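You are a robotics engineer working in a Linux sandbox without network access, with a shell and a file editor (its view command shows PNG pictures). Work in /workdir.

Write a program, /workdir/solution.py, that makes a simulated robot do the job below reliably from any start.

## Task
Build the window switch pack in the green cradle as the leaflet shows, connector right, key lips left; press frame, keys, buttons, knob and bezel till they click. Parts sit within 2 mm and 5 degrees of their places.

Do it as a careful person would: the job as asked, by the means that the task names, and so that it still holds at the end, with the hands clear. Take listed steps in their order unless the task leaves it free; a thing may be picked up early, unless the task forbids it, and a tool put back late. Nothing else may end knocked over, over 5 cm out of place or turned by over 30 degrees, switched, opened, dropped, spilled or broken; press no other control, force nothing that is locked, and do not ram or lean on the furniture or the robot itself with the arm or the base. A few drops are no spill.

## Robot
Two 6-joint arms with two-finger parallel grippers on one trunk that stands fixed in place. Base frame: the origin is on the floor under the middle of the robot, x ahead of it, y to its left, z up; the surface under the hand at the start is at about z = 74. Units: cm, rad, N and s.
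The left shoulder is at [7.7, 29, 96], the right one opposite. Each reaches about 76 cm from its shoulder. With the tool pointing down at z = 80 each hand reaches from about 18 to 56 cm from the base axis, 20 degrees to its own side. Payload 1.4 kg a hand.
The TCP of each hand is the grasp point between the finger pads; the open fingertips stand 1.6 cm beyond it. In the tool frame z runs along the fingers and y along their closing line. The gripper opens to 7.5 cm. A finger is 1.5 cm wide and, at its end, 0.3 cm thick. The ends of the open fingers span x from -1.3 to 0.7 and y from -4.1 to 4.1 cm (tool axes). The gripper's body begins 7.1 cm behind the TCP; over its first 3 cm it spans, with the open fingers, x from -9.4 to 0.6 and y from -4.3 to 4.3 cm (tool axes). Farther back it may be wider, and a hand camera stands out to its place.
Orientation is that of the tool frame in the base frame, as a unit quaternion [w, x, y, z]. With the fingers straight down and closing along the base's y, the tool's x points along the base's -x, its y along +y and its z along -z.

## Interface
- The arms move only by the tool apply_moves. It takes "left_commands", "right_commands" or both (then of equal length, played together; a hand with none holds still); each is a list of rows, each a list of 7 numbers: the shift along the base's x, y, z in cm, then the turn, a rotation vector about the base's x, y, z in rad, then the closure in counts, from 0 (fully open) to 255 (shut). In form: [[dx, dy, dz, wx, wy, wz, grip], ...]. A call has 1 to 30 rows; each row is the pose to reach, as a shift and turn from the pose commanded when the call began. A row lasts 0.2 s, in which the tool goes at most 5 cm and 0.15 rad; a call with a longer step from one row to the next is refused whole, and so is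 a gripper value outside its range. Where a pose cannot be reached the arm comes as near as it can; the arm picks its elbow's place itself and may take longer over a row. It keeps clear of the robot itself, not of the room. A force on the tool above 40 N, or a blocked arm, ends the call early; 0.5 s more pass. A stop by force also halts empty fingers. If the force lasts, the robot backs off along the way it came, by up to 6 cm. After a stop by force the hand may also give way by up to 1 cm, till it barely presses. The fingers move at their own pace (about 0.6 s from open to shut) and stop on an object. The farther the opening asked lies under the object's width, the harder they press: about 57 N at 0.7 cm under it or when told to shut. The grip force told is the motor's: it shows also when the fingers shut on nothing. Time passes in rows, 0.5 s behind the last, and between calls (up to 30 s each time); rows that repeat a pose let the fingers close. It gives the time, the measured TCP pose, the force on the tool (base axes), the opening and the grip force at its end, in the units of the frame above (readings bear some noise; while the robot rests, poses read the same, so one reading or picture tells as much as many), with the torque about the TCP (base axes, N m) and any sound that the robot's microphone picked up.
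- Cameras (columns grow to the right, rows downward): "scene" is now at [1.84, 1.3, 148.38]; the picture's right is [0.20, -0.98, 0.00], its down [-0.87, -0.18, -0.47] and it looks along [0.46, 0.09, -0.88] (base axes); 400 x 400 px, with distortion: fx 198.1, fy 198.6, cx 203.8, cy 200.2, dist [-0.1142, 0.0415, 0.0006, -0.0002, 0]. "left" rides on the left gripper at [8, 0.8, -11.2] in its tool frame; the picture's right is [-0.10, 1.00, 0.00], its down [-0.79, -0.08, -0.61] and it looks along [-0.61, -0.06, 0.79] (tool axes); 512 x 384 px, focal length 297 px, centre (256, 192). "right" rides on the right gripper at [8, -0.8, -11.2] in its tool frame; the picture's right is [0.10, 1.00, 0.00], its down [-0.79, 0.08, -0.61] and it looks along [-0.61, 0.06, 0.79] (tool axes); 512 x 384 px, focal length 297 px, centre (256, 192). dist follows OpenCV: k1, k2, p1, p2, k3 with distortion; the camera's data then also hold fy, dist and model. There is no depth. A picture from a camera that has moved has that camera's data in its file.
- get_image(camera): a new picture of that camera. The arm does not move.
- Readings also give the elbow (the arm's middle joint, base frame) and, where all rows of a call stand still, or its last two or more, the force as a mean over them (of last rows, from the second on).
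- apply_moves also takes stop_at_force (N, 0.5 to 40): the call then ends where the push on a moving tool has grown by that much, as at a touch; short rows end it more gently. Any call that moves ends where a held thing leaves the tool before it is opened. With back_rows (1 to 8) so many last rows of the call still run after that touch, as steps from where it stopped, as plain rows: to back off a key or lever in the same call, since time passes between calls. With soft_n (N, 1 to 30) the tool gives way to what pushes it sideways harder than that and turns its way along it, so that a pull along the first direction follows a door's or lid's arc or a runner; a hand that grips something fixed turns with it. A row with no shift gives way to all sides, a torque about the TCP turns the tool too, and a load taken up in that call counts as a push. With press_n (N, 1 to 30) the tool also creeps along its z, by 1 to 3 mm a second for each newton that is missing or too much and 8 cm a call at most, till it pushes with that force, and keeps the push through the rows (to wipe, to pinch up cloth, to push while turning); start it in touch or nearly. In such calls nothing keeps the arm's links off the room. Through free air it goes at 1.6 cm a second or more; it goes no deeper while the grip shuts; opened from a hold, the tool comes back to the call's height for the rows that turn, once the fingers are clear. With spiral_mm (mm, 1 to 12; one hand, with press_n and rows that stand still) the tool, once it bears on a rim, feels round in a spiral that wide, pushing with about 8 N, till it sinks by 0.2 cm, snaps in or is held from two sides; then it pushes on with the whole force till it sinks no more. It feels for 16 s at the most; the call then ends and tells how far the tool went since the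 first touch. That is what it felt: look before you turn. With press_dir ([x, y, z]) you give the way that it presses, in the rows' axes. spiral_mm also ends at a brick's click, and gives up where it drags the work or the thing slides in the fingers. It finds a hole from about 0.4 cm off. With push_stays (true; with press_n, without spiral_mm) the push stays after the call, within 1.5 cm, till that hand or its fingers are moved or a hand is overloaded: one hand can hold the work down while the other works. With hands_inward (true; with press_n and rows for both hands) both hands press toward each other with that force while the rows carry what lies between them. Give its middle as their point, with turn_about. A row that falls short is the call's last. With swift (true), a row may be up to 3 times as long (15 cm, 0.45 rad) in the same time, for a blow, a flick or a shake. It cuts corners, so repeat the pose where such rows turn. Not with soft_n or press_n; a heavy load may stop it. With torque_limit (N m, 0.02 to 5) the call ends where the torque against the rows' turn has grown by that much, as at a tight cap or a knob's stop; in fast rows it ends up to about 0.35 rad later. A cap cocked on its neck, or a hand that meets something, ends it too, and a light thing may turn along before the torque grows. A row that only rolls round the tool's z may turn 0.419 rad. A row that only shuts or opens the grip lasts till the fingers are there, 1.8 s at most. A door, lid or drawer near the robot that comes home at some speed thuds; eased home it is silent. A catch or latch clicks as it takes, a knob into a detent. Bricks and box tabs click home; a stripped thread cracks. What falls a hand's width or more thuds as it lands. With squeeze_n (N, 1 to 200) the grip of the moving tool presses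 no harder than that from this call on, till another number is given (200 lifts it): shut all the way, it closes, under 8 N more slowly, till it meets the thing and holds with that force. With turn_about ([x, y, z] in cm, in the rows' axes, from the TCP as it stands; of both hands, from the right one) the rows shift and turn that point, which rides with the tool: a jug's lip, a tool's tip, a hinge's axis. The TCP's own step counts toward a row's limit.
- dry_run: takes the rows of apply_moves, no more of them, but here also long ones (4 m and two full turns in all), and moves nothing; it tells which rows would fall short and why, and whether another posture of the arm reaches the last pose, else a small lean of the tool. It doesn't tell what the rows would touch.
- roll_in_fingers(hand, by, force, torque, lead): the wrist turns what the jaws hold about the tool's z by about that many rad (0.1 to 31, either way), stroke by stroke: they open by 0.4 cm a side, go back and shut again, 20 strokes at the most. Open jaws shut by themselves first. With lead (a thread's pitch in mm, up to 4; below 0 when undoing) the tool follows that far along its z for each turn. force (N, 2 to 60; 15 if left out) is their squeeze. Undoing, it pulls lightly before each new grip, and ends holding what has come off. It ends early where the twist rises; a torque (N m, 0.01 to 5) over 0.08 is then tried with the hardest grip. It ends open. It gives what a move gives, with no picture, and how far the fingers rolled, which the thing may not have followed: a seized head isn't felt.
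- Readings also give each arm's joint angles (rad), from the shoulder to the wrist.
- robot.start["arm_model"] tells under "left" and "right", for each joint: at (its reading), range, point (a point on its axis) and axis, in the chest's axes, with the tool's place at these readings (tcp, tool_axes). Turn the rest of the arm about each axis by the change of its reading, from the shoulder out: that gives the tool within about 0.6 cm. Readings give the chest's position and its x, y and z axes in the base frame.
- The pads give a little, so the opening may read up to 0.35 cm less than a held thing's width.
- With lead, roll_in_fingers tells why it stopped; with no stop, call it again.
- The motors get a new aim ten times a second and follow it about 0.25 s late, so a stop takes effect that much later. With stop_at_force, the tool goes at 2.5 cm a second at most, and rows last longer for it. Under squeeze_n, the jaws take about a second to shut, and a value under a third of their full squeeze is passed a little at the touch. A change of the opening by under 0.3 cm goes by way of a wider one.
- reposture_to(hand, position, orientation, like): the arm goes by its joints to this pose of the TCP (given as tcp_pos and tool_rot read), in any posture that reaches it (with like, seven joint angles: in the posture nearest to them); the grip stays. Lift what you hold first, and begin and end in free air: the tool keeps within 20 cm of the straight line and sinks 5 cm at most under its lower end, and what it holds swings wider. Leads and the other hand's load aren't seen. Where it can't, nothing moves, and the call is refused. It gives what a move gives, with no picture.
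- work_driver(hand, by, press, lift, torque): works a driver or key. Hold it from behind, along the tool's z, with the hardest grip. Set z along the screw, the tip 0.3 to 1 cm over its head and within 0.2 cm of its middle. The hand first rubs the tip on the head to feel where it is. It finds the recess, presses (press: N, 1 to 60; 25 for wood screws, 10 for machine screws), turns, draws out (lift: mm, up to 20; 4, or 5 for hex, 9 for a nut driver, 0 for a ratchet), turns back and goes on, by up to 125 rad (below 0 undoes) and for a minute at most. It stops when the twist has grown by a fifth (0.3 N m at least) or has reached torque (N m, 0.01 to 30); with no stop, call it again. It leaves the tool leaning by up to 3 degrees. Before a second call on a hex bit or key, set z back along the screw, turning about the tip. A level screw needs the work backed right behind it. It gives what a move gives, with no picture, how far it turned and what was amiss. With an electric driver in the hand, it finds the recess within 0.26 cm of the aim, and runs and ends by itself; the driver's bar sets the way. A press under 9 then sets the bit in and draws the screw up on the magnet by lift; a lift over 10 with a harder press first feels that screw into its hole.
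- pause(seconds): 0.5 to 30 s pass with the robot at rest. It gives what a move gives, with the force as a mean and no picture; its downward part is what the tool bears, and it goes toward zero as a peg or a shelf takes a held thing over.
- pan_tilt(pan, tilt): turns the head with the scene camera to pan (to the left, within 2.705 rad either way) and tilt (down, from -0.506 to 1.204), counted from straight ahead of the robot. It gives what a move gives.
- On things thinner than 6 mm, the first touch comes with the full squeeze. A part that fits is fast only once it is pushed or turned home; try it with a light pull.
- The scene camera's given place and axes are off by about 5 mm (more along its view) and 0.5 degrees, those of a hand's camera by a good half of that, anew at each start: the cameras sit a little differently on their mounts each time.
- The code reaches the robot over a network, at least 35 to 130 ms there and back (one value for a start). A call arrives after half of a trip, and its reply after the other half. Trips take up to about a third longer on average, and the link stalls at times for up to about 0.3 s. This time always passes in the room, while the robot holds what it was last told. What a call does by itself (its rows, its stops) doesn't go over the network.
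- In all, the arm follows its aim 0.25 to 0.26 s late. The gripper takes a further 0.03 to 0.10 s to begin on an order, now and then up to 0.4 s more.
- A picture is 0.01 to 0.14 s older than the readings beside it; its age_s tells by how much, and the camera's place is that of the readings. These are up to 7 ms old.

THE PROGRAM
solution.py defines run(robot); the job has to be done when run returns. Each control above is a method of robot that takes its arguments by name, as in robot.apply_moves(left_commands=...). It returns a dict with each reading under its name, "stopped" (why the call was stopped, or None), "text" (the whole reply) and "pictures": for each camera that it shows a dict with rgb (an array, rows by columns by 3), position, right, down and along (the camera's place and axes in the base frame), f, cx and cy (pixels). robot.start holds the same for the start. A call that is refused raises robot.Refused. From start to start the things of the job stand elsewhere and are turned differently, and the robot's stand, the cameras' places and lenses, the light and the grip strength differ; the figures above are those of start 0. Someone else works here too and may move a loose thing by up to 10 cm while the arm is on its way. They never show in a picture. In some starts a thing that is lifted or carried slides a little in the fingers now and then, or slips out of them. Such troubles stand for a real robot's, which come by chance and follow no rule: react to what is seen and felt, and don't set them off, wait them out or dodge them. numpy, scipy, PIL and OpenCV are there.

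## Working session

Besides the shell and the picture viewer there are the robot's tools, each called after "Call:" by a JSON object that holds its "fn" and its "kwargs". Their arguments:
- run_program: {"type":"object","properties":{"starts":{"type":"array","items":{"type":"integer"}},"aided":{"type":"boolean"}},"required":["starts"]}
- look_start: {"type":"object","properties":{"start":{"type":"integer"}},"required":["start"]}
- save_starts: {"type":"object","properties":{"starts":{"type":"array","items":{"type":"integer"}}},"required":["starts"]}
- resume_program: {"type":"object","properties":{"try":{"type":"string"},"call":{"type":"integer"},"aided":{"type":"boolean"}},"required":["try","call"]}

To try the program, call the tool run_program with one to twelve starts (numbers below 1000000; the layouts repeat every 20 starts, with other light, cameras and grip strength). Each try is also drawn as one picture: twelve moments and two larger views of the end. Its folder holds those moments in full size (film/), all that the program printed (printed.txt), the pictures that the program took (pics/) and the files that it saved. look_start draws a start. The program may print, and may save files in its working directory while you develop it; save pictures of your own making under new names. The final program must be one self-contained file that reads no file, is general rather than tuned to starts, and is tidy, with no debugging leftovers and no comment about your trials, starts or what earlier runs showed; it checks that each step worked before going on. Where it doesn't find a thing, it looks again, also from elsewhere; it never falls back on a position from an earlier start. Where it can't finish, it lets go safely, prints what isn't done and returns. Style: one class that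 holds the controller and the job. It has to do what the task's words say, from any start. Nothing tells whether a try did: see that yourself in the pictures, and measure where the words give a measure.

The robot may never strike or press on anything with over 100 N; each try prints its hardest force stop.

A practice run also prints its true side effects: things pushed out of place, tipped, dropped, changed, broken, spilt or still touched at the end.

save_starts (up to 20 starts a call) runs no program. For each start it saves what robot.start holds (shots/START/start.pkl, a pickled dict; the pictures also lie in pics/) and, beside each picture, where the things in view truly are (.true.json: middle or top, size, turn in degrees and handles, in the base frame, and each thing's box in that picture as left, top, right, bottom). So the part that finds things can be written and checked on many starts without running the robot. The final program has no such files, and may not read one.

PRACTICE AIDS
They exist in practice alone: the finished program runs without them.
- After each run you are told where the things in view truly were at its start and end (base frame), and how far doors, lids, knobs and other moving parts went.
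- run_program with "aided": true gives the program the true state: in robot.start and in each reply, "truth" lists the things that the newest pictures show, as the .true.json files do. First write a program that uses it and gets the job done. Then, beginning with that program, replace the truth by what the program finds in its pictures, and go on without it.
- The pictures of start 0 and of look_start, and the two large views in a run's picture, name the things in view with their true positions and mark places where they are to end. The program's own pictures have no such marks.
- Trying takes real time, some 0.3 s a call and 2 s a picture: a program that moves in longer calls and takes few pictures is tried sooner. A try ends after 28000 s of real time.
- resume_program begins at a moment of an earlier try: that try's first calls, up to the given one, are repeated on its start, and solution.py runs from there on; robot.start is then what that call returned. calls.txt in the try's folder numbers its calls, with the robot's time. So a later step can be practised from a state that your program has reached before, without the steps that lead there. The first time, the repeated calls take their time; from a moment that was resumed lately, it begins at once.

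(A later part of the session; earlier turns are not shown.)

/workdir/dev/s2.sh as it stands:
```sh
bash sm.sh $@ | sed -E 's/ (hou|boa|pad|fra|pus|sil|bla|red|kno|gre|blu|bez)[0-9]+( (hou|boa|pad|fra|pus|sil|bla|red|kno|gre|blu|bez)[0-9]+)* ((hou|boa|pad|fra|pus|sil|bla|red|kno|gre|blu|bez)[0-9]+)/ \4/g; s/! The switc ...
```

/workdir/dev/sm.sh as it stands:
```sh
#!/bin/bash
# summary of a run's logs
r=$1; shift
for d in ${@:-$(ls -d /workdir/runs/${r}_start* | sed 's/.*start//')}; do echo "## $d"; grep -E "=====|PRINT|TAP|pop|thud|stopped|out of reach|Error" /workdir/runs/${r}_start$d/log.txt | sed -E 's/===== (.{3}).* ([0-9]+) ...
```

Call:
{"fn": "run_program", "kwargs": {"starts": [211,212,213,214,215,216,217,218,219,231,251,271], "aided": true}}

```text
start 211: the program ran to its end; ended at 1379 s after 676 calls; force stops 0; side effects: none; picture: runs/042_start211/film.png
truly, at the start (base frame, cm): dark grey housing middle [44.0, 29.3, 74.9], turned -42.0 degrees; green circuit board middle [34.8, 22.4, 75.4], turned -43.0 degrees; silicone key pad middle [30.2, 17.5, 75.5], turned -49.0 degrees; orange pusher middle [56.0, -7.3, 75.0], turned 100.0 degrees; orange pusher middle [40.2, 9.7, 75.0], turned 68.0 degrees; orange pusher middle [42.3, -14.9, 75.0], turned 105.0 degrees; orange pusher middle [45.3, 20.6, 75.0], turned -93.0 degrees; white guide frame middle [23.1, 9.2, 75.7], turned -22.0 degrees; silver window key middle [60.8, 0.0, 74.9], turned -76.0 degrees; black window key middle [51.0, -5.6, 74.9], turned 51.0 degrees; black window key middle [47.3, -14.0, 74.9], turned -62.0 degrees; red push button middle [52.6, 15.6, 74.7], turned -26.0 degrees; green push button middle [45.0, -8.0, 74.7], turned 20.0 degrees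; black mirror knob middle [48.9, 18.2, 75.0], turned 176.0 degrees; grey trim bezel middle [64.9, 9.0, 74.7], turned -47.0 degrees; grey tray middle [13.7, 38.4, 75.1], turned -45.0 degrees
truly, at the end (base frame, cm): white guide frame middle [49.9, 8.1, 76.7], turned -45.0 degrees; silver window key middle [49.1, 10.5, 77.5], turned -45.0 degrees; silver window key middle [47.4, 8.8, 77.5], turned -45.0 degrees; black window key middle [50.4, 5.9, 77.5], turned -45.0 degrees; black window key middle [52.1, 7.6, 77.5], turned -45.0 degrees; red push button middle [44.9, 11.3, 77.5], turned -135.0 degrees; blue push button middle [54.8, 4.8, 77.5], turned 135.0 degrees; green push button middle [53.1, 3.1, 77.5], turned -45.0 degrees; black mirror knob middle [46.6, 13.0, 77.7], turned 115.0 degrees; grey trim bezel middle [49.9, 8.1, 76.8], turned 135.0 degrees; grey tray middle [13.7, 38.4, 75.1], turned -45.0 degrees; door middle [19.2, -82.9, 99.9], turned to 0.0 degrees (shut 0.0, open 100.0)
truly, parts that move: door turns from 0 (shut) to 100 (open) degrees: 0 at the start, 0 to 0 on the way, 0 at the end
17 10 0

start 212: the program ran to its end; ended at 1285 s after 642 calls; force stops 0; side effects: none; picture: runs/042_start212/film.png
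truly, at the start (base frame, cm): dark grey housing middle [44.5, 27.2, 74.9], turned -36.0 degrees; green circuit board middle [35.0, 23.9, 75.4], turned -51.0 degrees; silicone key pad middle [30.5, 14.1, 75.3], turned -43.0 degrees; orange pusher middle [46.3, -13.4, 75.0], turned 119.0 degrees; orange pusher middle [32.9, -3.1, 75.0], turned -72.0 degrees; orange pusher middle [40.4, -3.8, 75.0], turned 142.0 degrees; white guide frame middle [21.9, 11.1, 75.7], turned -55.0 degrees; silver window key middle [55.3, -1.7, 74.9], turned -66.0 degrees; silver window key middle [66.5, -13.1, 74.9], turned -55.0 degrees; black window key middle [60.4, 1.2, 74.9], turned -170.0 degrees; black window key middle [56.3, -21.3, 74.9], turned 45.0 degrees; red push button middle [41.7, 15.3, 74.7], turned 87.0 degrees; blue push button middle [44.1, 17.9, 74.7], turned -50.0 degrees; black mirror knob middle [47.6, -7.6, 75.0], turned -108.0 degrees; grey trim bezel middle [63.2, 9.8, 74.7], turned -45.0 degrees; grey tray middle [13.7, 38.4, 75.1], turned -45.0 degrees
truly, at the end (base frame, cm): white guide frame middle [49.9, 8.1, 76.7], turned -45.0 degrees; silver window key middle [49.1, 10.6, 77.5], turned -46.0 degrees; silver window key middle [47.5, 8.9, 77.5], turned -45.0 degrees; black window key middle [50.4, 5.9, 77.5], turned -44.0 degrees; black window key middle [52.1, 7.6, 77.5], turned -45.0 degrees; red push button middle [44.9, 11.4, 77.5], turned 45.0 degrees; blue push button middle [54.9, 4.9, 77.5], turned -134.0 degrees; green push button middle [53.2, 3.2, 77.5], turned -45.0 degrees; black mirror knob middle [46.6, 13.1, 77.7], turned -135.0 degrees; grey trim bezel middle [49.9, 8.1, 76.8], turned 136.0 degrees; grey tray middle [13.7,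 38.4, 75.1], turned -45.0 degrees; door middle [19.2, -82.9, 99.9], turned to 0.0 degrees (shut 0.0, open 100.0)
truly, parts that move: door turns from 0 (shut) to 100 (open) degrees: 0 at the start, 0 to 0 on the way, 0 at the end
17 10 0

start 213: the program ran to its end; ended at 1323 s after 699 calls; force stops 1, the hardest at 40 N; side effects: none; picture: runs/042_start213/film.png
truly, at the start (base frame, cm): dark grey housing middle [44.4, 26.0, 74.9], turned -47.0 degrees; green circuit board middle [36.7, 23.4, 75.4], turned -49.0 degrees; silicone key pad middle [31.9, 18.0, 75.5], turned -47.0 degrees; orange pusher middle [61.7, 11.3, 75.0], turned 80.0 degrees; orange pusher middle [37.4, 0.6, 75.0], turned -66.0 degrees; orange pusher middle [49.7, 28.2, 75.0], turned 74.0 degrees; white guide frame middle [23.5, 11.2, 75.7], turned -45.0 degrees; silver window key middle [62.6, 1.1, 74.9], turned -59.0 degrees; silver window key middle [55.6, -12.6, 74.9], turned -45.0 degrees; black window key middle [56.2, -6.2, 74.9], turned -45.0 degrees; red push button middle [41.3, 13.2, 74.7], turned 73.0 degrees; blue push button middle [64.6, 6.5, 74.7], turned -149.0 degrees; black mirror knob middle [40.1, -3.8, 75.0], turned -24.0 degrees; grey trim bezel middle [71.2, -13.7, 74.7], turned 11.0 degrees; grey tray middle [13.7, 38.4, 75.1], turned -45.0 degrees; leaflet middle [71.2, 25.3, 87.3], turned -47.0 degrees
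truly, at the end (base frame, cm): white guide frame middle [49.9, 8.1, 76.7], turned -45.0 degrees; silver window key middle [47.4, 8.8, 77.5], turned -46.0 degrees; silver window key middle [49.1, 10.5, 77.5], turned -45.0 degrees; black window key middle [50.4, 5.8, 77.5], turned -44.0 degrees; black window key middle [52.1, 7.5, 77.5], turned -45.0 degrees; blue push button middle [54.8, 4.8, 77.5], turned 135.0 degrees; green push button middle [53.1, 3.1, 77.5], turned -135.0 degrees; black mirror knob middle [46.6, 13.0, 77.7], turned -76.0 degrees; grey trim bezel middle [49.9, 8.1, 76.8], turned -45.0 degrees; grey tray middle [13.7, 38.4, 75.1], turned -45.0 degrees; door middle [19.2, -82.9, 99.9], turned to 0.0 degrees (shut 0.0, open 100.0)
truly, parts that move: door turns from 0 (shut) to 100 (open) degrees: 0 at the start, 0 to 0 on the way, 0 at the end
17 10 0

start 214: the program ran to its end; ended at 392 s after 175 calls; force stops 0; side effects: none; picture: runs/042_start214/film.png
truly, at the start (base frame, cm): dark grey housing middle [43.4, 28.3, 74.9], turned -38.0 degrees; green circuit board middle [32.7, 26.4, 75.4], turned -46.0 degrees; silicone key pad middle [27.0, 20.5, 75.5], turned -48.0 degrees; orange pusher middle [38.7, -2.8, 75.0], turned 38.0 degrees; orange pusher middle [35.2, -10.3, 75.0], turned 128.0 degrees; orange pusher middle [25.0, 0.7, 75.0], turned -16.0 degrees; orange pusher middle [45.4, 1.2, 75.0], turned -5.0 degrees; white guide frame middle [21.2, 14.9, 75.7], turned -55.0 degrees; silver window key middle [58.2, 4.2, 74.9], turned -40.0 degrees; silver window key middle [60.6, -19.0, 74.9], turned -158.0 degrees; black window key middle [42.7, -7.5, 74.9], turned -32.0 degrees; black window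 key middle [63.1, -9.5, 74.9], turned 121.0 degrees; red push button middle [39.0, -13.8, 74.7], turned -28.0 degrees; blue push button middle [53.5, 1.4, 74.7], turned 28.0 degrees; green push button middle [47.7, -6.3, 74.7], turned 86.0 degrees; black mirror knob middle [31.9, 5.3, 75.0], turned 121.0 degrees
truly, at the end (base frame, cm): dark grey housing middle [46.8, 11.2, 75.7], turned -45.0 degrees; silicone key pad middle [46.3, 11.7, 75.8], turned -45.0 degrees; orange pusher middle [25.0, 0.7, 75.0], turned -16.0 degrees; white guide frame middle [21.2, 14.9, 75.7], turned -55.0 degrees; silver window key middle [58.2, 4.2, 74.9], turned -40.0 degrees; silver window key middle [60.6, -19.0, 74.9], turned -158.0 degrees; black window key middle [42.7, -7.5, 74.9], turned -32.0 degrees; black window key middle [63.1, -9.5, 74.9], turned 121.0 degrees; blue push button middle [53.5, 1.4, 74.7], turned 28.0 degrees; black mirror knob middle [31.9, 5.3, 75.0], turned 121.0 degrees; grey trim bezel middle [61.7, 11.5, 74.7], turned -45.0 degrees; grey tray middle [10.1, 41.9, 75.1], turned -45.0 degrees; door middle [15.7, -79.3, 99.9], turned to 0.0 degrees (shut 0.0, open 100.0); leaflet middle [61.9, 36.6, 87.3], turned -34.0 degrees
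truly, parts that move: door turns from 0 (shut) to 100 (open) degrees: 0 at the start, 0 to 0 on the way, 0 at the end
3 0 0

start 215: the program ran to its end; ended at 1265 s after 609 calls; force stops 0; side effects: none; picture: runs/042_start215/film.png
truly, at the start (base frame, cm): dark grey housing middle [43.4, 38.8, 74.9], turned 118.0 degrees; green circuit board middle [38.7, 25.1, 75.4], turned -41.0 degrees; silicone key pad middle [31.6, 22.7, 75.2], turned -43.0 degrees; orange pusher middle [36.3, 2.6, 75.0], turned 149.0 degrees; orange pusher middle [56.3, 22.1, 75.0], turned -43.0 degrees; orange pusher middle [69.4, -9.3, 75.0], turned -152.0 degrees; orange pusher middle [47.2, 9.6, 75.0], turned 75.0 degrees; white guide frame middle [26.8, 16.1, 75.7], turned -42.0 degrees; silver window key middle [64.4, -1.8, 74.9], turned -22.0 degrees; silver window key middle [64.4, -9.0, 74.9], turned 74.0 degrees; black window key middle [56.9, -0.4, 74.9], turned 119.0 degrees; black window key middle [58.8, -7.5, 74.9], turned -37.0 degrees; red push button middle [43.8, -0.8, 74.7], turned -130.0 degrees; blue push button middle [60.4, 25.0, 74.7], turned -110.0 degrees; green push button middle [46.8, -12.9, 74.7], turned -67.0 degrees; black mirror knob middle [47.2, -5.4, 75.0], turned 167.0 degrees
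truly, at the end (base frame, cm): dark grey housing middle [53.8, 11.2, 75.7], turned -45.0 degrees; white guide frame middle [53.3, 11.7, 76.7], turned -45.0 degrees; silver window key middle [52.6, 14.1, 77.5], turned -46.0 degrees; silver window key middle [50.9, 12.4, 77.5], turned -46.0 degrees; black window key middle [53.9, 9.4, 77.5], turned -44.0 degrees; black window key middle [55.6, 11.1, 77.5], turned -45.0 degrees; red push button middle [48.4, 14.9, 77.5], turned 136.0 degrees; blue push button middle [58.3, 8.4, 77.5], turned 135.0 degrees; green push button middle [56.6, 6.7, 77.5], turned -135.0 degrees; black mirror knob middle [50.1, 16.6, 77.7], turned 116.0 degrees; grey trim bezel middle [53.3, 11.7, 76.8], turned 135.0 degrees; grey tray middle [17.2, 41.9, 75.1], turned -45.0 degrees; door middle [22.8, -79.3, 99.9], turned to 0.0 degrees (shut 0.0, open 100.0)
truly, parts that move: door turns from 0 (shut) to 100 (open) degrees: 0 at the start, 0 to 0 on the way, 0 at the end
17 10 0

start 216: the program ran to its end; ended at 1162 s after 659 calls; force stops 0; side effects: none; picture: runs/042_start216/film.png
truly, at the start (base frame, cm): dark grey housing middle [39.4, 31.5, 74.9], turned -49.0 degrees; green circuit board middle [31.1, 30.0, 75.2], turned -45.0 degrees; silicone key pad middle [27.5, 21.6, 75.5], turned -39.0 degrees; orange pusher middle [59.6, -8.9, 75.0], turned 104.0 degrees; orange pusher middle [29.6, 4.1, 75.0], turned -130.0 degrees; orange pusher middle [37.2, 17.8, 75.0], turned 15.0 degrees; white guide frame middle [20.7, 16.5, 75.7], turned -49.0 degrees; silver window key middle [56.4, 1.3, 74.9], turned -18.0 degrees; silver window key middle [64.7, 3.6, 74.9], turned -53.0 degrees; black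 window key middle [50.9, -6.6, 74.9], turned -59.0 degrees; black window key middle [60.3, -2.4, 74.9], turned -30.0 degrees; red push button middle [34.0, 12.7, 74.7], turned -140.0 degrees; blue push button middle [46.4, -5.5, 74.7], turned 14.0 degrees; green push button middle [55.1, -3.3, 74.7], turned -173.0 degrees; black mirror knob middle [39.9, -4.0, 75.0], turned 74.0 degrees; grey trim bezel middle [60.2, 14.3, 74.7], turned -42.0 degrees
truly, at the end (base frame, cm): dark grey housing middle [46.8, 11.1, 75.7], turned -45.0 degrees; white guide frame middle [46.3, 11.6, 76.7], turned -45.0 degrees; silver window key middle [45.5, 14.1, 77.5], turned -45.0 degrees; silver window key middle [43.8, 12.4, 77.5], turned -45.0 degrees; black window key middle [48.5, 11.1, 77.5], turned -45.0 degrees; black window key middle [46.8, 9.4, 77.5], turned -45.0 degrees; red push button middle [41.3, 14.9, 77.5], turned 135.0 degrees; blue push button middle [51.2, 8.4, 77.5], turned -45.0 degrees; green push button middle [49.5, 6.7, 77.5], turned 135.0 degrees; black mirror knob middle [43.0, 16.6, 77.7], turned 35.0 degrees; grey trim bezel middle [46.3, 11.6, 76.8], turned 135.0 degrees; grey tray middle [10.1, 41.9, 75.1], turned -45.0 degrees; door middle [15.7, -79.3, 99.9], turned to 0.0 degrees (shut 0.0, open 100.0)
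truly, parts that move: door turns from 0 (shut) to 100 (open) degrees: 0 at the start, 0 to 0 on the way, 0 at the end
17 10 0

start 217: the program ran to its end; ended at 1325 s after 669 calls; force stops 0; side effects: none; picture: runs/042_start217/film.png
truly, at the start (base frame, cm): dark grey housing middle [42.5, 31.2, 74.9], turned -50.0 degrees; green circuit board middle [35.2, 22.2, 75.4], turned -50.0 degrees; silicone key pad middle [30.4, 14.3, 75.3], turned -44.0 degrees; orange pusher middle [36.3, -5.5, 75.0], turned -118.0 degrees; orange pusher middle [53.3, 22.0, 75.0], turned -81.0 degrees; orange pusher middle [56.0, -9.0, 75.0], turned -168.0 degrees; orange pusher middle [31.4, 2.5, 75.0], turned 32.0 degrees; white guide frame middle [23.8, 10.0, 75.7], turned -43.0 degrees; silver window key middle [65.6, 0.7, 74.9], turned 69.0 degrees; silver window key middle [66.1, -9.1, 74.9], turned 118.0 degrees; black window key middle [47.9, -10.1, 74.9], turned 179.0 degrees; black window key middle [59.6, -13.1, 74.9], turned -102.0 degrees; red push button middle [39.0, -1.6, 74.7], turned -121.0 degrees; blue push button middle [39.6, -7.5, 74.7], turned 130.0 degrees; green push button middle [48.1, 21.0, 74.7], turned 69.0 degrees; black mirror knob middle [45.9, -15.6, 75.0], turned -7.0 degrees
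truly, at the end (base frame, cm): dark grey housing middle [50.3, 7.6, 75.7], turned -45.0 degrees; white guide frame middle [49.9, 8.1, 76.7], turned -45.0 degrees; silver window key middle [47.4, 8.8, 77.5], turned -45.0 degrees; silver window key middle [49.1, 10.5, 77.5], turned -46.0 degrees; black window key middle [52.1, 7.5, 77.5], turned -45.0 degrees; black window key middle [50.4, 5.8, 77.5], turned -44.0 degrees; red push button middle [44.9, 11.3, 77.5], turned 135.0 degrees; blue push button middle [54.8, 4.8, 77.5], turned 45.0 degrees; green push button middle [53.1, 3.1, 77.5], turned -45.0 degrees; black mirror knob middle [46.6, 13.0, 77.7], turned -47.0 degrees; grey trim bezel middle [49.9, 8.1, 76.8], turned -45.0 degrees; grey tray middle [13.7, 38.4, 75.1], turned -45.0 degrees; door middle [19.2, -82.9, 99.9], turned to 0.0 degrees (shut 0.0, open 100.0)
truly, parts that move: door turns from 0 (shut) to 100 (open) degrees: 0 at the start, 0 to 0 on the way, 0 at the end
17 10 0

start 218: the program ran to its end; ended at 1129 s after 552 calls; force stops 0; side effects: none; picture: runs/042_start218/film.png
truly, at the start (base frame, cm): dark grey housing middle [41.8, 32.4, 74.9], turned -53.0 degrees; green circuit board middle [32.2, 25.7, 75.4], turned -40.0 degrees; silicone key pad middle [27.5, 18.2, 75.3], turned -44.0 degrees; orange pusher middle [61.0, -8.5, 75.0], turned 20.0 degrees; orange pusher middle [41.3, -7.8, 75.0], turned -62.0 degrees; orange pusher middle [51.4, 25.3, 75.0], turned -126.0 degrees; orange pusher middle [26.1, -1.8, 75.0], turned 136.0 degrees; white guide frame middle [25.0, 10.9, 75.6], turned -45.0 degrees; silver window key middle [54.4, 2.2, 74.9], turned -24.0 degrees; silver window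 key middle [67.7, 4.0, 74.9], turned -46.0 degrees; black window key middle [51.8, -2.1, 74.9], turned -69.0 degrees; black window key middle [56.4, -7.8, 74.9], turned -29.0 degrees; green push button middle [33.6, -7.9, 74.7], turned -57.0 degrees; black mirror knob middle [48.4, -7.8, 75.0], turned 163.0 degrees; grey trim bezel middle [58.1, 14.8, 74.7], turned -29.0 degrees; door middle [15.7, -79.3, 99.9], turned to 0.0 degrees (shut 0.0, open 100.0)
truly, at the end (base frame, cm): dark grey housing middle [46.8, 11.2, 75.7], turned -45.0 degrees; white guide frame middle [46.3, 11.7, 76.7], turned -45.0 degrees; silver window key middle [45.5, 14.1, 77.5], turned -45.0 degrees; silver window key middle [43.8, 12.4, 77.5], turned -45.0 degrees; black window key middle [48.5, 11.1, 77.5], turned -45.0 degrees; black window key middle [46.8, 9.4, 77.5], turned -45.0 degrees; red push button middle [41.3, 14.9, 77.5], turned -45.0 degrees; blue push button middle [51.2, 8.4, 77.5], turned 45.0 degrees; green push button middle [49.5, 6.7, 77.5], turned -135.0 degrees; black mirror knob middle [43.0, 16.6, 77.7], turned 134.0 degrees; grey trim bezel middle [46.3, 11.7, 76.8], turned 135.0 degrees; grey tray middle [10.1, 41.9, 75.1], turned -45.0 degrees; door middle [15.7, -79.3, 99.9], turned to 0.0 degrees (shut 0.0, open 100.0)
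truly, parts that move: door turns from 0 (shut) to 100 (open) degrees: 0 at the start, 0 to 0 on the way, 0 at the end
17 10 0

start 219: the program ran to its end; ended at 1203 s after 597 calls; force stops 0; side effects: none; picture: runs/042_start219/film.png
truly, at the start (base frame, cm): dark grey housing middle [44.7, 30.5, 74.9], turned -45.0 degrees; green circuit board middle [34.5, 30.3, 74.1], turned -46.0 degrees; silicone key pad middle [24.6, 20.9, 75.5], turned -43.0 degrees; orange pusher middle [53.0, 18.5, 75.0], turned 51.0 degrees; orange pusher middle [47.6, -3.3, 75.0], turned 118.0 degrees; orange pusher middle [43.4, 21.5, 75.0], turned 108.0 degrees; orange pusher middle [53.7, -2.5, 75.0], turned -153.0 degrees; white guide frame middle [26.3, 6.2, 75.3], turned -47.0 degrees; silver window key middle [58.6, 3.7, 74.9], turned -38.0 degrees; black window key middle [52.4, 1.4, 74.9], turned -171.0 degrees; black window key middle [56.8, -5.8, 74.9], turned -94.0 degrees; red push button middle [63.2, 0.1, 74.7], turned 34.0 degrees; blue push button middle [32.7, -2.1, 74.7], turned 108.0 degrees; green push button middle [46.4, -8.4, 74.7], turned -18.0 degrees; black mirror knob middle [34.2, 14.0, 75.0], turned 40.0 degrees; grey trim bezel middle [64.4, 8.4, 74.7], turned 137.0 degrees
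truly, at the end (base frame, cm): white guide frame middle [46.3, 11.7, 76.7], turned -45.0 degrees; silver window key middle [45.5, 14.1, 77.5], turned -46.0 degrees; silver window key middle [43.8, 12.4, 77.5], turned -45.0 degrees; black window key middle [48.5, 11.1, 77.5], turned -45.0 degrees; black window key middle [46.8, 9.4, 77.5], turned -45.0 degrees; red push button middle [41.3, 14.9, 77.5], turned -44.0 degrees; blue push button middle [51.2, 8.4, 77.5], turned 45.0 degrees; green push button middle [49.5, 6.7, 77.5], turned -135.0 degrees; black mirror knob middle [43.0, 16.6, 77.7], turned -29.0 degrees; grey trim bezel middle [46.3, 11.7, 76.8], turned -45.0 degrees; grey tray middle [10.1, 41.9, 75.1], turned -45.0 degrees; door middle [15.7, -79.3, 99.9], turned to 0.0 degrees (shut 0.0, open 100.0)
truly, parts that move: door turns from 0 (shut) to 100 (open) degrees: 0 at the start, 0 to 0 on the way, 0 at the end
17 10 0

start 231: the program ran to its end; ended at 1647 s after 869 calls; force stops 0; side effects: none; picture: runs/042_start231/film.png
truly, at the start (base frame, cm): dark grey housing middle [44.0, 29.3, 74.9], turned -42.0 degrees; green circuit board middle [34.8, 22.4, 75.4], turned -43.0 degrees; silicone key pad middle [30.2, 17.5, 75.5], turned -49.0 degrees; orange pusher middle [56.0, -7.3, 75.0], turned 100.0 degrees; orange pusher middle [40.2, 9.7, 75.0], turned 68.0 degrees; orange pusher middle [42.3, -14.9, 75.0], turned 105.0 degrees; orange pusher middle [45.3, 20.6, 75.0], turned -93.0 degrees; white guide frame middle [23.1, 9.2, 75.7], turned -22.0 degrees; silver window key middle [60.8, 0.0, 74.9], turned -76.0 degrees; black window key middle [51.0, -5.6, 74.9], turned 51.0 degrees; black window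 key middle [47.3, -14.0, 74.9], turned -62.0 degrees; red push button middle [52.6, 15.6, 74.7], turned -26.0 degrees; green push button middle [45.0, -8.0, 74.7], turned 20.0 degrees; black mirror knob middle [48.9, 18.2, 75.0], turned 176.0 degrees; grey trim bezel middle [64.9, 9.0, 74.7], turned -47.0 degrees; grey tray middle [13.7, 38.4, 75.1], turned -45.0 degrees
truly, at the end (base frame, cm): white guide frame middle [49.9, 8.1, 76.7], turned -45.0 degrees; silver window key middle [49.1, 10.5, 77.5], turned -44.0 degrees; silver window key middle [47.4, 8.8, 77.5], turned -43.0 degrees; black window key middle [50.4, 5.9, 77.5], turned -44.0 degrees; black window key middle [52.1, 7.6, 77.5], turned -45.0 degrees; red push button middle [44.9, 11.3, 77.5], turned -135.0 degrees; blue push button middle [54.8, 4.9, 77.5], turned 135.0 degrees; green push button middle [53.1, 3.2, 77.5], turned -45.0 degrees; black mirror knob middle [46.6, 13.0, 77.7], turned 100.0 degrees; grey trim bezel middle [49.9, 8.1, 76.8], turned 135.0 degrees; grey tray middle [13.7, 38.4, 75.1], turned -45.0 degrees; door middle [19.2, -82.9, 99.9], turned to 0.0 degrees (shut 0.0, open 100.0)
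truly, parts that move: door turns from 0 (shut) to 100 (open) degrees: 0 at the start, 0 to 0 on the way, 0 at the end
17 10 0

start 251: the program ran to its end; ended at 1286 s after 627 calls; force stops 0; side effects: none; picture: runs/042_start251/film.png
truly, at the start (base frame, cm): dark grey housing middle [44.0, 29.3, 74.9], turned -42.0 degrees; green circuit board middle [34.8, 22.4, 75.4], turned -43.0 degrees; silicone key pad middle [30.2, 17.5, 75.5], turned -49.0 degrees; orange pusher middle [56.0, -7.3, 75.0], turned 100.0 degrees; orange pusher middle [40.2, 9.7, 75.0], turned 68.0 degrees; orange pusher middle [42.3, -14.9, 75.0], turned 105.0 degrees; orange pusher middle [45.3, 20.6, 75.0], turned -93.0 degrees; white guide frame middle [23.1, 9.2, 75.7], turned -22.0 degrees; silver window key middle [60.8, 0.0, 74.9], turned -76.0 degrees; silver window key middle [69.6, -3.6, 74.9], turned -15.0 degrees; black window key middle [51.0, -5.6, 74.9], turned 51.0 degrees; black window key middle [47.3, -14.0, 74.9], turned -62.0 degrees; red push button middle [52.6, 15.6, 74.7], turned -26.0 degrees; green push button middle [45.0, -8.0, 74.7], turned 20.0 degrees; black mirror knob middle [48.9, 18.2, 75.0], turned 176.0 degrees; grey trim bezel middle [64.9, 9.0, 74.7], turned -47.0 degrees
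truly, at the end (base frame, cm): white guide frame middle [49.8, 8.1, 76.7], turned -45.0 degrees; silver window key middle [49.1, 10.5, 77.5], turned -46.0 degrees; silver window key middle [47.4, 8.8, 77.5], turned -45.0 degrees; black window key middle [50.4, 5.8, 77.5], turned -45.0 degrees; black window key middle [52.1, 7.5, 77.5], turned -44.0 degrees; red push button middle [44.9, 11.3, 77.5], turned -135.0 degrees; blue push button middle [54.8, 4.8, 77.5], turned 135.0 degrees; green push button middle [53.1, 3.1, 77.5], turned -45.0 degrees; black mirror knob middle [46.6, 13.0, 77.7], turned 117.0 degrees; grey trim bezel middle [49.8, 8.1, 76.8], turned 135.0 degrees; grey tray middle [13.7, 38.4, 75.1], turned -45.0 degrees; door middle [19.2, -82.9, 99.9], turned to 0.0 degrees (shut 0.0, open 100.0)
truly, parts that move: door turns from 0 (shut) to 100 (open) degrees: 0 at the start, 0 to 0 on the way, 0 at the end
17 10 0

start 271: the program ran to its end; ended at 3910 s after 2040 calls; force stops 0; side effects: none; picture: runs/042_start271/film.png
truly, at the start (base frame, cm): dark grey housing middle [44.0, 29.3, 74.9], turned -42.0 degrees; green circuit board middle [34.8, 22.4, 75.4], turned -43.0 degrees; silicone key pad middle [30.2, 17.6, 75.5], turned -49.0 degrees; orange pusher middle [56.0, -7.3, 75.0], turned 100.0 degrees; orange pusher middle [40.2, 9.7, 75.0], turned 68.0 degrees; orange pusher middle [42.3, -14.9, 75.0], turned 105.0 degrees; orange pusher middle [45.3, 20.7, 75.0], turned -93.0 degrees; white guide frame middle [23.1, 9.2, 75.7], turned -22.0 degrees; silver window key middle [60.8, 0.0, 74.9], turned -76.0 degrees; black window key middle [51.0, -5.6, 74.9], turned 51.0 degrees; black window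 key middle [47.3, -13.9, 74.9], turned -62.0 degrees; red push button middle [52.6, 15.6, 74.7], turned -26.0 degrees; green push button middle [45.0, -8.0, 74.7], turned 20.0 degrees; black mirror knob middle [48.9, 18.2, 75.0], turned 176.0 degrees; grey trim bezel middle [64.9, 9.0, 74.7], turned -47.0 degrees; grey tray middle [13.6, 38.4, 75.1], turned -45.0 degrees
truly, at the end (base frame, cm): dark grey housing middle [50.4, 7.6, 75.7], turned -45.0 degrees; white guide frame middle [49.9, 8.1, 76.7], turned -44.0 degrees; silver window key middle [49.1, 10.6, 77.5], turned -45.0 degrees; silver window key middle [47.5, 8.9, 77.5], turned -44.0 degrees; black window key middle [50.5, 5.9, 77.5], turned -45.0 degrees; black window key middle [52.1, 7.6, 77.5], turned -45.0 degrees; red push button middle [44.9, 11.3, 77.5], turned -44.0 degrees; blue push button middle [54.9, 4.9, 77.5], turned 135.0 degrees; green push button middle [53.2, 3.2, 77.5], turned -45.0 degrees; black mirror knob middle [46.6, 13.0, 77.9], turned 117.0 degrees; grey trim bezel middle [49.9, 8.1, 76.8], turned 136.0 degrees; grey tray middle [13.6, 38.4, 75.1], turned -45.0 degrees; door middle [19.2, -82.9, 99.9], turned to 0.0 degrees (shut 0.0, open 100.0)
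truly, parts that move: door turns from 0 (shut) to 100 (open) degrees: 0 at the start, 0 to 0 on the way, 0 at the end
16 10 1
```

```bash
cd /workdir/dev; ls -ld --time-style=full-iso ../runs/042_start* | awk '{print $7,$9}' | cut -c1-8,19-; bash s2.sh 042; tail -n 32 ../runs/042_start214/log.txt | cut -c1-260
```

```text
15:27:05 ../runs/042_start211
15:25:45 ../runs/042_start212
15:26:00 ../runs/042_start213
15:02:45 ../runs/042_start214
15:24:31 ../runs/042_start215
15:23:10 ../runs/042_start216
15:26:18 ../runs/042_start217
15:22:23 ../runs/042_start218
15:23:18 ../runs/042_start219
15:35:52 ../runs/042_start231
15:24:29 ../runs/042_start251
16:48:29 ../runs/042_start271
## 211	hou38 sil313 TAP313 ! silver key has slid in the fingers. blu541 TAP541 bez612 OK 
## 212	hou27 bez573 OK 
## 213	hou33 bla379 TAP379 blu567  ! 572 apply_moves {'stops so far': '1, the hardest at 40 N', 'stopped ! left arm stopped short: stopped in row 3 (left hand): the force on t ! fingers have not caught the blue button. bez652 OK 
## 214	hou33 fra126  ! 128 apply_moves {'left hand out of reach, approached as far as the  ! left arm stopped short: out of reach.  ! 133 apply_moves {'left hand out of reach, approached as far as the  ! left arm stopped short: out of reach.  ! 145 apply_moves {'left hand out of reach, approached as far as the  ! left arm stopped short: out of reach.  ! 150 apply_moves {'left hand out of reach, approached as far as the  ! left arm stopped short: out of reach.  ! 155 apply_moves {'left hand out of reach, approached as far as the  ! left arm stopped short: out of reach.  ! 160 apply_moves {'left hand out of reach, approached as far as the  ! left arm stopped short: out of reach.  ! 165 apply_m
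## 215	hou40 gre471 ! green button has slid in the fingers. bez553 OK 
## 216	hou34 bez583 OK 
## 217	hou33 sil338 TAP338 bez617 OK 
## 218	hou34 bez503 OK 
## 219	hou33 bez553 OK 
## 231	hou33 sil327 TAP327 bla389  ! 399 apply_moves {'stopped': 'stopped in row 23 (right hand): the he ! right arm stopped short: stopped in row 23 (right hand): the held th ! black key does not go in. blu724 TAP724 bez781  ! 792 apply_moves {'stopped': 'stopped in row 9 (left hand): the held ! left arm stopped short: stopped in row 9 (left hand): the held thing OK 
## 251	hou33 sil309 TAP309 blu499 2x TAP499 TAP512 bez567 OK 
## 271	hou38 fra120 ! frame has slipped. sil315 TAP315 2x ! silver key has slid in the fingers. bla442  ! 463 apply_moves {'left hand out of reach, approached as far as the  ! left arm stopped short: out of reach. blu570 TAP570 TAP583 bez640  ! 725 apply_moves {'heard': 'pop'} ! bezel has slipped. TAP895 TAP904 TAP912 TAP921 TAP930 TAP938  ! 943 apply_moves {'stops so far': 1, 'stopped': 'stopped in row 14 ( TAP956 TAP962 TAP969 TAP975 TAP981 TAP987 TAP993 TAP999 TAP1005 ! bezel is not home. TAP1084 TAP1093 TAP1102 TAP1111 TAP1120 TAP1128  ! 1134 apply_moves {'stops so far': 2, 'stopped': 'stopped in row 13  TAP1146 TAP1152 TAP1159 TAP1165 TAP1171 TAP1177 TAP1183 TAP1189 TAP1195 ! bezel is n
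plan frame@[-20.1 -15.4   1. ]-10/0 s0.00x0 ('left', -10, 5.4, False)
   ! 128 apply_moves {'left hand out of reach, approached as far as the arm can': "row 19 (row 19: the arm would meet the robot's body; short by 1.0 cm and 0.0 rad)"}
PRINT Trying again: the left arm stopped short: out of reach.
plan frame@[-20.1 -15.4   1. ]-10/0 s0.00x0 ('left', -10, 5.4, False)
   ! 133 apply_moves {'left hand out of reach, approached as far as the arm can': "row 14 (row 14: the arm would meet the robot's body; short by 0.5 cm and 0.0 rad)"}
PRINT Trying again: the left arm stopped short: out of reach.
  view [-14.   1.] left
 look#140 t=311.8 cpu=0.3 l[-0.6  0.   0.1 -0.  -0.2 -0.1] 
   + new rest@[-18.4 -16.    0. ]170/0 s0.77x58 e0.00 m0.00
   stock cpu=2.6
plan frame@[-20.1 -15.4   1.1]-9/1 s0.73x260 ('left', -4, 3.8, False)
 look#142 t=320.6 cpu=0.2 l[-0.5  0.7  0.4  0.1 -0.2 -0. ] *fra0.64
   stock cpu=3.7
   settle#143 [-0.6  1.1  0.3] 1 [0.4 0.  0.1] 0.6
   ! 145 apply_moves {'left hand out of reach, approached as far as the arm can': "row 1 (row 1: the arm would meet the robot's body; short by 0.5 cm and 0.017 rad)"}
PRINT Trying again: the left arm stopped short: out of reach.
plan frame@[-20.1 -15.5   1. ]-10/1 s0.64x260 ('left', -5, 4.9, False)
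   ! 150 apply_moves {'left hand out of reach, approached as far as the arm can': "row 12 (row 12: the arm would meet the robot's body; short by 1.1 cm and 0.0 rad)"}
PRINT Trying again: the left arm stopped short: out of reach.
plan frame@[-20.1 -15.5   1. ]-10/1 s0.64x260 ('left', -5, 4.9, False)
   ! 155 apply_moves {'left hand out of reach, approached as far as the arm can': "row 12 (row 12: the arm would meet the robot's body; short by 1.0 cm and 0.0 rad)"}
PRINT Trying again: the left arm stopped short: out of reach.
plan frame@[-20.1 -15.5   1. ]-10/1 s0.64x260 ('left', -5, 4.9, False)
   ! 160 apply_moves {'left hand out of reach, approached as far as the arm can': "row 12 (row 12: the arm would meet the robot's body; short by 1.2 cm and 0.0 rad)"}
PRINT Trying again: the left arm stopped short: out of reach.
plan frame@[-20.1 -15.5   1. ]-10/1 s0.64x260 ('left', -5, 4.9, False)
   ! 165 apply_moves {'left hand out of reach, approached as far as the arm can': "row 12 (row 12: the arm would meet the robot's body; short by 0.8 cm and 0.0 rad)"}
PRINT Trying again: the left arm stopped short: out of reach.
plan frame@[-20.1 -15.5   1. ]-10/1 s0.64x260 ('left', -5, 4.9, False)
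   ! 170 apply_moves {'left hand out of reach, approached as far as the arm can': "row 12 (row 12: the arm would meet the robot's body; short by 1.1 cm and 0.0 rad)"}
PRINT Trying again: the left arm stopped short: out of reach.
PRINT Giving up: the frame could not be built in. Not done: frame, pusher, pusher, pusher, pusher, silver key, silver key, black key, black key, red button, knob, green button, blue button, bezel.
```

```bash
cd /workdir/dev; awk '/===== bezel/{f=1} f' ../runs/042_start271/log.txt | grep -v "settle#\|stock cpu" | head -120 | cut -c1-170
```

```text
===== bezel 640 1252.8
plan bezel@[10.  11.3 -0.1]178/0 s0.95x385 ('left', 35, 4.2, True)
 look#643 t=1263.7 cpu=0.3 l[-0.3  0.4  0.6 -0.2  0.1 -0.2] *bez0.89
gap 647 5.63 5.72 [-0.3  0.   1.8  0.   0.1  0. ]
 look#648 t=1270.9 cpu=0.3 l[ 0.3 -0.5  0.4 -0.2  0.1 -0.2] *bez0.83 gre0.44 held[ 0.9  0.3  0.7  0.2  0.1 -0.4]
 look#651 t=1279.2 cpu=0.2 l[ 0.1  0.3 -0.7  0.   0.1 -0.1] *bez0.63 held[ 0.8  0.2  0.6 -0.  -0.1 -0.4]
 look#656 t=1286.9 cpu=0.2 l[ 0.2 -0.3 -0.2  0.   0.2  0. ] *bez0.93
plan bezel@[  0.4 -18.4   0. ]164/0 s0.93x260 ('right', 15, 2.9, True)
 look#660 t=1302.6 cpu=0.3 r[ 0.2  0.1 -0.2 -0.  -0.1  0.1] *bez0.91
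gap 665 5.65 5.72 [ 0.1  0.   1.   0.  -0.   0. ]
 look#666 t=1313.1 cpu=0.3 r[-0.6  0.3  0.  -0.1 -0.  -0.1] *bez0.78 held[-0.3  0.1  0.  -0.   0.  -0.3]
 look#670 t=1324.5 cpu=0.1 r[ 0.  0. -0.  0. -0. -0.] *bez0.75 held[-0.2  0.1 -0.   0.2  0.1 -0.3]
 look#675 t=1331.8 cpu=0.1 r[-0.1 -0.  -0.5  0.2  0.1 -0. ] *bez0.91
plan bezel@[ 14.4 -16.9  -0. ]-1/0 s0.91x250 ('left', 40, 1.4, False)
 look#678 t=1344.5 cpu=0.1 l[ 0.   0.   0.2 -0.1 -0.   0.1] *bez0.87
gap 681 5.63 5.72 [-0.4  0.  -1.1  0.  -0.   0. ]
 look#682 t=1351.0 cpu=0.1 l[-0.1  0.3  0.1  0.   0.   0. ] *bez0.93 held[-0.1  0.   0.1  0.3 -0.   0.1]
 look#687 t=1362.3 cpu=0.8 l[ 1.2 -0.7 -1.6 -0.2  0.1  0.2] r[-0.5 -0.4  0.2  0.1  0.2 -0. ] *cra0.93 *fra0.66 sil0.52 bla0.47 bla0.36 *bez0.74 held[-0.1  0.1  0.1  0.2 -
 look#694 t=1370.0 cpu=1.1 l[-0.3  0.1  0.4  0.2 -0.  -0.1] r[-0.6 -0.2  0.1  0.1  0.1 -0. ] *cra0.91 *fra0.69 sil0.17 bla0.35 *bez0.77 held[-0.   0.  -0.  -0.1  0.  -0. 
 look#700 t=1375.9 cpu=1.2 l[-0.5 -0.   0.   0.   0.1 -0. ] r[-0.4 -0.1  0.1  0.1  0.  -0. ] *cra0.89 hou0.47 *fra0.69 sil0.52 sil0.26 bla0.37 *bez0.74 held[ 0.1  0.  -0.
 look#705 t=1380.7 cpu=1.0 l[-0.5 -0.6  0.3  0.   0.2  0.1] r[-0.6 -0.2 -0.1  0.   0.1 -0.1] *cra0.90 hou0.49 *fra0.67 sil0.56 sil0.19 bla0.55 bla0.37 kno0.50 *bez0.76 he
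 look#709 t=1384.2 cpu=1.0 l[-0.3  0.  -0.1  0.   0.1 -0. ] r[-0.7  0.   0.1  0.1  0.1  0. ] *cra0.89 hou0.48 *fra0.71 sil0.22 sil0.06 bla0.51 bla0.55 kno0.16 *bez0.75 he
 look#715 t=1390.0 cpu=1.0 l[-0.3 -0.1  0.1 -0.   0.2  0.1] r[-0.7  0.   0.1  0.   0.1  0. ] *cra0.86 hou0.48 *fra0.71 sil0.11 sil0.12 bla0.54 kno0.00 *bez0.76 held[ 0.1 
 look#721 t=1396.0 cpu=1.1 l[-0.3  0.2  0.1  0.   0.2  0.1] r[-0.7 -0.1  0.1 -0.   0.1 -0. ] *cra0.89 hou0.43 *fra0.70 sil0.20 sil0.10 bla0.54 bla0.53 kno0.00 *bez0.76 he
sunk 723 [-1.7  0.2 14.5 -0.2  0.5 -0.2]
   ! 725 apply_moves {'heard': 'pop'}
press 1 725 [ 0.4  1.5 12.7]
press 5 727 [ 0.4  2.1 12.3]
 look#730 t=1409.8 cpu=1.0 l[ 0.1 -0.1 -0.2  0.   0.1  0.1] r[-0.9 -0.   0.2 -0.   0.1 -0.1] *cra0.93 hou0.36 *fra0.64 sil0.31 bla0.41 bla0.20 kno0.01 *bez0.82 held[ 1.7 
 look#737 t=1417.7 cpu=1.0 l[-0.3 -0.4  0.2  0.   0.2  0. ] r[-0.5  0.4  0.3  0.   0.1 -0.1] *cra0.91 hou0.54 *fra0.70 sil0.04 sil0.23 bla0.37 bla0.51 kno0.00 *bez0.76 he
 look#743 t=1423.6 cpu=1.0 l[-0.3 -0.5  0.3 -0.   0.2  0. ] r[-0.4  0.4  0.2 -0.   0.1 -0.1] *cra0.93 hou0.53 *fra0.72 sil0.15 sil0.24 bla0.38 bla0.52 kno0.00 *bez0.76 he
 look#749 t=1429.6 cpu=1.0 l[-0.3 -0.3  0.3 -0.   0.2  0. ] r[-0.5  0.2 -0.1 -0.   0.1 -0.1] *cra0.92 hou0.48 *fra0.71 sil0.17 sil0.23 bla0.34 bla0.52 kno0.00 *bez0.75 he
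 look#755 t=1435.5 cpu=1.0 l[-0.4 -0.5  0.3  0.   0.2  0. ] r[-0.6  0.2  0.1 -0.1  0.1 -0.1] *cra0.93 hou0.50 *fra0.72 sil0.28 sil0.23 bla0.35 bla0.50 kno0.00 *bez0.75 he
 look#761 t=1441.2 cpu=0.9 l[-0.4 -0.5  0.3 -0.   0.2  0. ] r[-0.5  0.3  0.1 -0.1  0.1 -0. ] *cra0.92 hou0.49 *fra0.72 sil0.28 sil0.23 bla0.31 bla0.51 kno0.00 *bez0.75 he
 look#767 t=1447.0 cpu=1.0 l[-0.4 -0.4  0.3 -0.1  0.2  0. ] r[-0.6  0.3  0.2 -0.1  0.1 -0.1] *cra0.93 hou0.45 *fra0.71 sil0.32 sil0.25 bla0.34 bla0.55 kno0.00 *bez0.75 he
sunk 769 [-2.3 -0.2 14.4 -0.7  0.7  0.2]
press 1 771 [-0.3  0.7 12.6]
press 5 773 [-0.7  1.4 12.4]
 look#776 t=1460.7 cpu=1.4 l[-0.  -0.2 -0.4  0.1  0.2  0.1] r[-0.7  0.4  0.4 -0.   0.1 -0.1] *cra0.93 hou0.42 *fra0.64 sil0.22 bla0.41 bla0.30 kno0.00 *bez0.78 held[-0.6 
 look#783 t=1469.0 cpu=1.1 l[-0.1 -0.   0.  -0.   0.2  0. ] r[-0.8  0.7  0.3 -0.   0.1 -0.1] *cra0.93 hou0.59 *fra0.67 sil0.16 sil0.39 bla0.46 bla0.37 kno0.07 *bez0.75 he
 look#789 t=1474.9 cpu=1.0 l[-0.3 -0.6  0.2 -0.1  0.2  0. ] r[-0.8  0.7  0.3 -0.   0.2 -0.1] *cra0.93 *fra0.69 sil0.17 sil0.35 bla0.50 bla0.30 kno0.03 *bez0.73 held[-0.  
 look#795 t=1480.7 cpu=0.9 l[-0.3 -0.3  0.1 -0.1  0.2  0. ] r[-0.9  0.7  0.3 -0.   0.2 -0.2] *cra0.93 *fra0.69 sil0.17 sil0.28 bla0.48 bla0.37 kno0.16 *bez0.73 held[-0.  
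 look#801 t=1486.5 cpu=1.0 l[-0.2 -0.3  0.  -0.1  0.2  0.1] r[-0.8  0.8  0.4 -0.   0.1 -0.2] *cra0.94 *fra0.66 sil0.19 sil0.41 bla0.45 bla0.33 kno0.10 *bez0.73 held[-0.1 
 look#807 t=1492.2 cpu=1.0 l[-0.2 -0.2 -0.  -0.1  0.2  0.1] r[-0.8  1.   0.4 -0.1  0.2 -0.2] *cra0.93 *fra0.68 sil0.20 sil0.42 bla0.47 bla0.34 kno0.10 *bez0.74 held[-0.1 
 look#813 t=1498.2 cpu=1.0 l[-0.2 -0.4  0.  -0.   0.1  0.1] r[-0.7  0.9  0.4 -0.1  0.2 -0.2] *cra0.93 *fra0.69 sil0.25 sil0.41 bla0.41 bla0.34 kno0.08 *bez0.74 held[-0.1 
sunk 815 [-1.2  1.4 17.8  0.3  0.6  0.2]
press 1 817 [ 1.2  2.4 13.4]
press 5 819 [ 2.1  1.6 13.3]
 look#822 t=1512.9 cpu=0.9 l[-0.1  0.  -0.3  0.1  0.1  0.1] r[-0.7  0.9  0.3 -0.1  0.2 -0.1] *cra0.95 hou0.59 *fra0.60 sil0.00 sil0.24 bla0.11 bla0.04 kno0.00 *bez0.20 he
PRINT Trying again: the bezel has slipped.
 look#826 t=1525.0 cpu=0.6 l[ 0.1  0.8  0.7  0.3  0.1 -0.1] cra0.00 fra0.02 kno0.45 *bez0.23 held[-0.1  0.   0.  -0.1  0.2  0. ]
 look#831 t=1533.6 cpu=0.7 l[-0.2  0.1  0.1  0.  -0.1  0. ] *bez0.30
   - lost bezel@[-20.1  -0.1   1.1]-0/0 s0.30x259
  view [-22.  -0.] left
 look#834 t=1549.4 cpu=0.4 l[-0.6  0.1  0.1  0.1 -0.2  0.1] 
   + new bezel@[-20.5   0.6   0.8]175/14 s0.75x260 e0.00 m0.00
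plan bezel@[-20.5   0.6   0.8]175/14 s0.75x260 ('left', -4, 3.0, True)
 look#836 t=1566.7 cpu=0.3 l[-0.1  0.1  0.2  0.  -0.1  0. ] hou0.27 *bez0.78
gap 840 1.05 1.3 [-0.  -0.6  0.2 -0.4  0.   0. ]
 look#841 t=1574.9 cpu=0.2 l[-0.6 -0.6  0.3  0.1 -0.1 -0. ] hou0.53 *bez0.76 held[-0.1  0.1 -0.2 -0.1  0.3 -0.1]
 look#845 t=1586.4 cpu=0.2 l[ 0.2 -0.2  0.3 -0.1  0.2  0.2] *bez0.64 held[-0.2  0.2 -0.1  0.   0.3 -0. ]
 look#850 t=1594.3 cpu=0.3 l[ 0.5 -0.3 -0.2  0.   0.1  0.1] *bez0.15
   - lost bezel@[-21.   -7.4   1.2]-0/0 s0.15x260
  view [-22.  -6.] left
 look#853 t=1606.3 cpu=0.2 l[-0.1 -0.3  0.5 -0.2  0.1 -0. ] 
   + new bezel@[-21.   -7.8   0.8]179/14 s0.78x260 e0.00 m0.00
plan bezel@[-21.   -7.8   0.8]179/14 s0.78x260 ('right', 14, 2.3, True)
 look#857 t=1631.6 cpu=0.2 r[ 0.8 -0.3 -0.1 -0.1  0.2  0.1] *bez0.62
gap 861 5.65 5.72 [-0.9  0.   2.3  0.   0.   0. ]
 look#862 t=1641.7 cpu=0.2 r[ 0.4 -0.   0.2 -0.1  0.1 -0.1] *bez0.57 held[ 0.   0.1 -0.3  0.3  0.  -0.1]
 look#866 t=1653.5 cpu=0.2 r[-0.4 -0.4  0.3  0.2  0.2  0.1] hou0.16 *bez0.74 held[ 0.3  0.1 -0.4  0.5  0.  -0.1]
 look#870 t=1659.6 cpu=0.2 r[ 0.3 -0.3 -0.7  0.3  0.1  0.1] hou0.54 *bez0.91
plan bezel@[ -1.6 -20.7   0. ]-1/0 s0.91x251 ('left', 25, 0.8, False)
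 look#873 t=1671.3 cpu=0.2 l[-0.   0.6 -0.1  0.   0.1  0.1] *bez0.87
gap 877 5.65 5.72 [ 1.3  0.   1.2  0.  -0.6  0. ]
 look#878 t=1679.3 cpu=0.1 l[-0.2  0.5  0.6  0.   0.   0.1] *bez0.81 held[-0.6 -0.   0.6 -0.1 -0.1  0.1]
 look#883 t=1690.2 cpu=1.0 l[ 0.8  0.3 -0.3  0.  -0.   0.2] r[-1.2  0.   0.6 -0.  -0.1 -0.1] *cra0.91 hou0.42 *fra0.73 sil0.40 sil0.41 bla0.40 kno0.02 *bez0.73 held[-0.9 
 look#888 t=1695.8 cpu=1.0 l[ 0.2 -0.  -0.1 -0.2  0.1 -0. ] r[-0.4 -0.1  0.1 -0.   0.  -0.1] *cra0.87 hou0.57 *fra0.71 sil0.26 sil0.29 bla0.55 bla0.50 kno0.40 *bez0.64 he
sunk 889 [-0.7  0.  13.1 -0.3  1.1  0.5]
   ! 890 apply_moves {'heard': 'snap'}
press 1 891 [-1.9 -0.  -0. ]
 look#895 t=1706.0 cpu=1.1 l[ 0.1 -0.8 -0.2 -0.   0.1  0.1] r[-0.2  0.   0.2 -0.   0.  -0.1] *cra0.91 fra0.31 sil0.46 sil0.45 bla0.46 bla0.38 *bez0.63
seat [-1.7  0.4  0.  -0.1 -0.2  0.4] 0.63 ([49.9, 8.1, 76.8], 136.0, 0, [76.0, 77.5])
TAP 895 ['left', 'right'] [50.34  8.57 77.49] 12
 look#898 t=1718.3 cpu=0.7 l[-0.5  0.6  0.6  0.   0.6 -0.1] hou0.08 fra0.19 bla0.23 kno0.45
press 12 901 [-3.2  0.2  0.6]
 look#904 t=1727.2 cpu=0.8 l[-0.4  0.9  0.8  0.1  1.   0.1] r[ 0.2 -0.2  0.1 -0.   0.1  0. ] *cra0.92 fra0.31 bla0.25 *bez0.70
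seat [-0.6  0.8  0.  -0.9 -0.1  0.5] 0.7 ([49.9, 8.1, 76.8], 136.0, 0, [76.0, 77.5])
TAP 904 ['left', 'right'] [47.28 11.57 77.49] 12
 look#906 t=1733.3 cpu=0.4 l[-0.1 -0.2  0.1  0.1  0.5 -0. ] fra0.47 sil0.52
press 12 909 [-2.5 -2.3  0.8]
 look#912 t=1742.0 cpu=0.5 l[-0.1  0.4  0.4 -0.1  0.5  0. ] r[-0. -0.  0. -0.  0.  0.] *cra0.94 sil0.58 *bez0.67
seat [-0.2 -0.7  0.  -0.5 -0.1 -0.1] 0.67 ([49.9, 8.1, 76.8], 136.0, 0, [76.0, 77.5])
TAP 912 ['left', 'right'] [53.38  5.68 77.5 ] 12
 look#915 t=1753.9 cpu=0.8 r[-0.5 -0.   0.5  0.2  0.3  0.1] hou0.54 fra0.00 bla0.50
press 12 918 [-1.4 -0.3  1.6]
 look#921 t=1763.4 cpu=0.4 l[ 0.3 -0.  -0.3  0.1  0.1 -0. ] r[-0.7  0.7  0.1  0.2  0.6  0. ] *cra0.90 hou0.40 fra0.00 bla0.16 bla0.59 *bez0.81
seat [ 0.2  0.3  0.  -0.9 -0.2 -0. ] 0.81 ([49.9, 8.1, 76.8], 136.0, 0, [76.0, 77.5])
TAP 921 ['left', 'right'] [50.39  8.59 77.49] 22
 look#924 t=1776.2 cpu=0.8 l[-0.4  0.6  0.4  0.2  0.5 -0.1] fra0.09 bla0.40 kno0.36
press 22 927 [-2.7  1.   1. ]
 look#930 t=1786.1 cpu=0.5 l[0.1 0.9 0.2 0.3 0.7 0.1] r[ 0.  0. -0. -0. -0.  0.] *cra0.91 bla0.32 *bez0.72
seat [ 0.1  0.1  0.  -0.7 -0.2  0.2] 0.72 ([49.9, 8.1, 76.8], 136.0, 0, [76.0, 77.5])
TAP 930 ['left', 'right'] [47.29 11.59 77.48] 22
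 look#932 t=1791.7 cpu=0.4 l[ 0.   0.  -0.2  0.1  0.2  0.1] fra0.22 sil0.46
press 22 935 [-3.   0.1  0.6]
 look#938 t=1801.0 cpu=0.6 l[ 0.2  0.7  0.3 -0.1  0.3  0. ] r[-0.1  0.1 -0.1  0.  -0.  -0. ] *cra0.93 fra0.05 sil0.52 *bez0.65
seat [-0.1  0.   0.  -0.3 -0.2 -0.1] 0.65 ([49.9, 8.1, 76.8], 136.0, 0, [76.0, 77.5])
TAP 938 ['left', 'right'] [53.41  5.7  77.51] 22
 look#941 t=1813.1 cpu=0.5 r[-0.3 -0.3  0.2  0.1  0.1  0.1] fra0.59 bla0.37 bla0.53
   ! 943 apply_moves {'stops so far': 1, 'stopped': 'stopped in row 14 (right hand): the arm was blocked (hand on something outside); the commanded pose is now the measur
   ! 944 apply_moves {'stops so far': 1}
press 22 944 [-0.4 -0.2  1.4]
   ! 945 apply_moves {'stops so far': 1}
 look#947 t=1822.9 cpu=0.5 l[ 0.3 -0.1 -0.2  0.1  0.1 -0. ] r[-0.6  0.6 -0.1 -0.1  0.6 -0.2] *cra0.88 hou0.30 bla0.16 *bez0.83
seat [ 0.1 -0.7  0.  -1.   0.  -0.3] 0.83 ([49.9, 8.1, 76.8], 135.0, 0, [76.0, 77.5])
   ! 948 apply_moves {'stops so far': 1}
   ! 949 apply_moves {'stops so far': 1}
   ! 950 reposture_to {'stops so far': 1}
   ! 951 apply_moves {'stops so far': 1}
```

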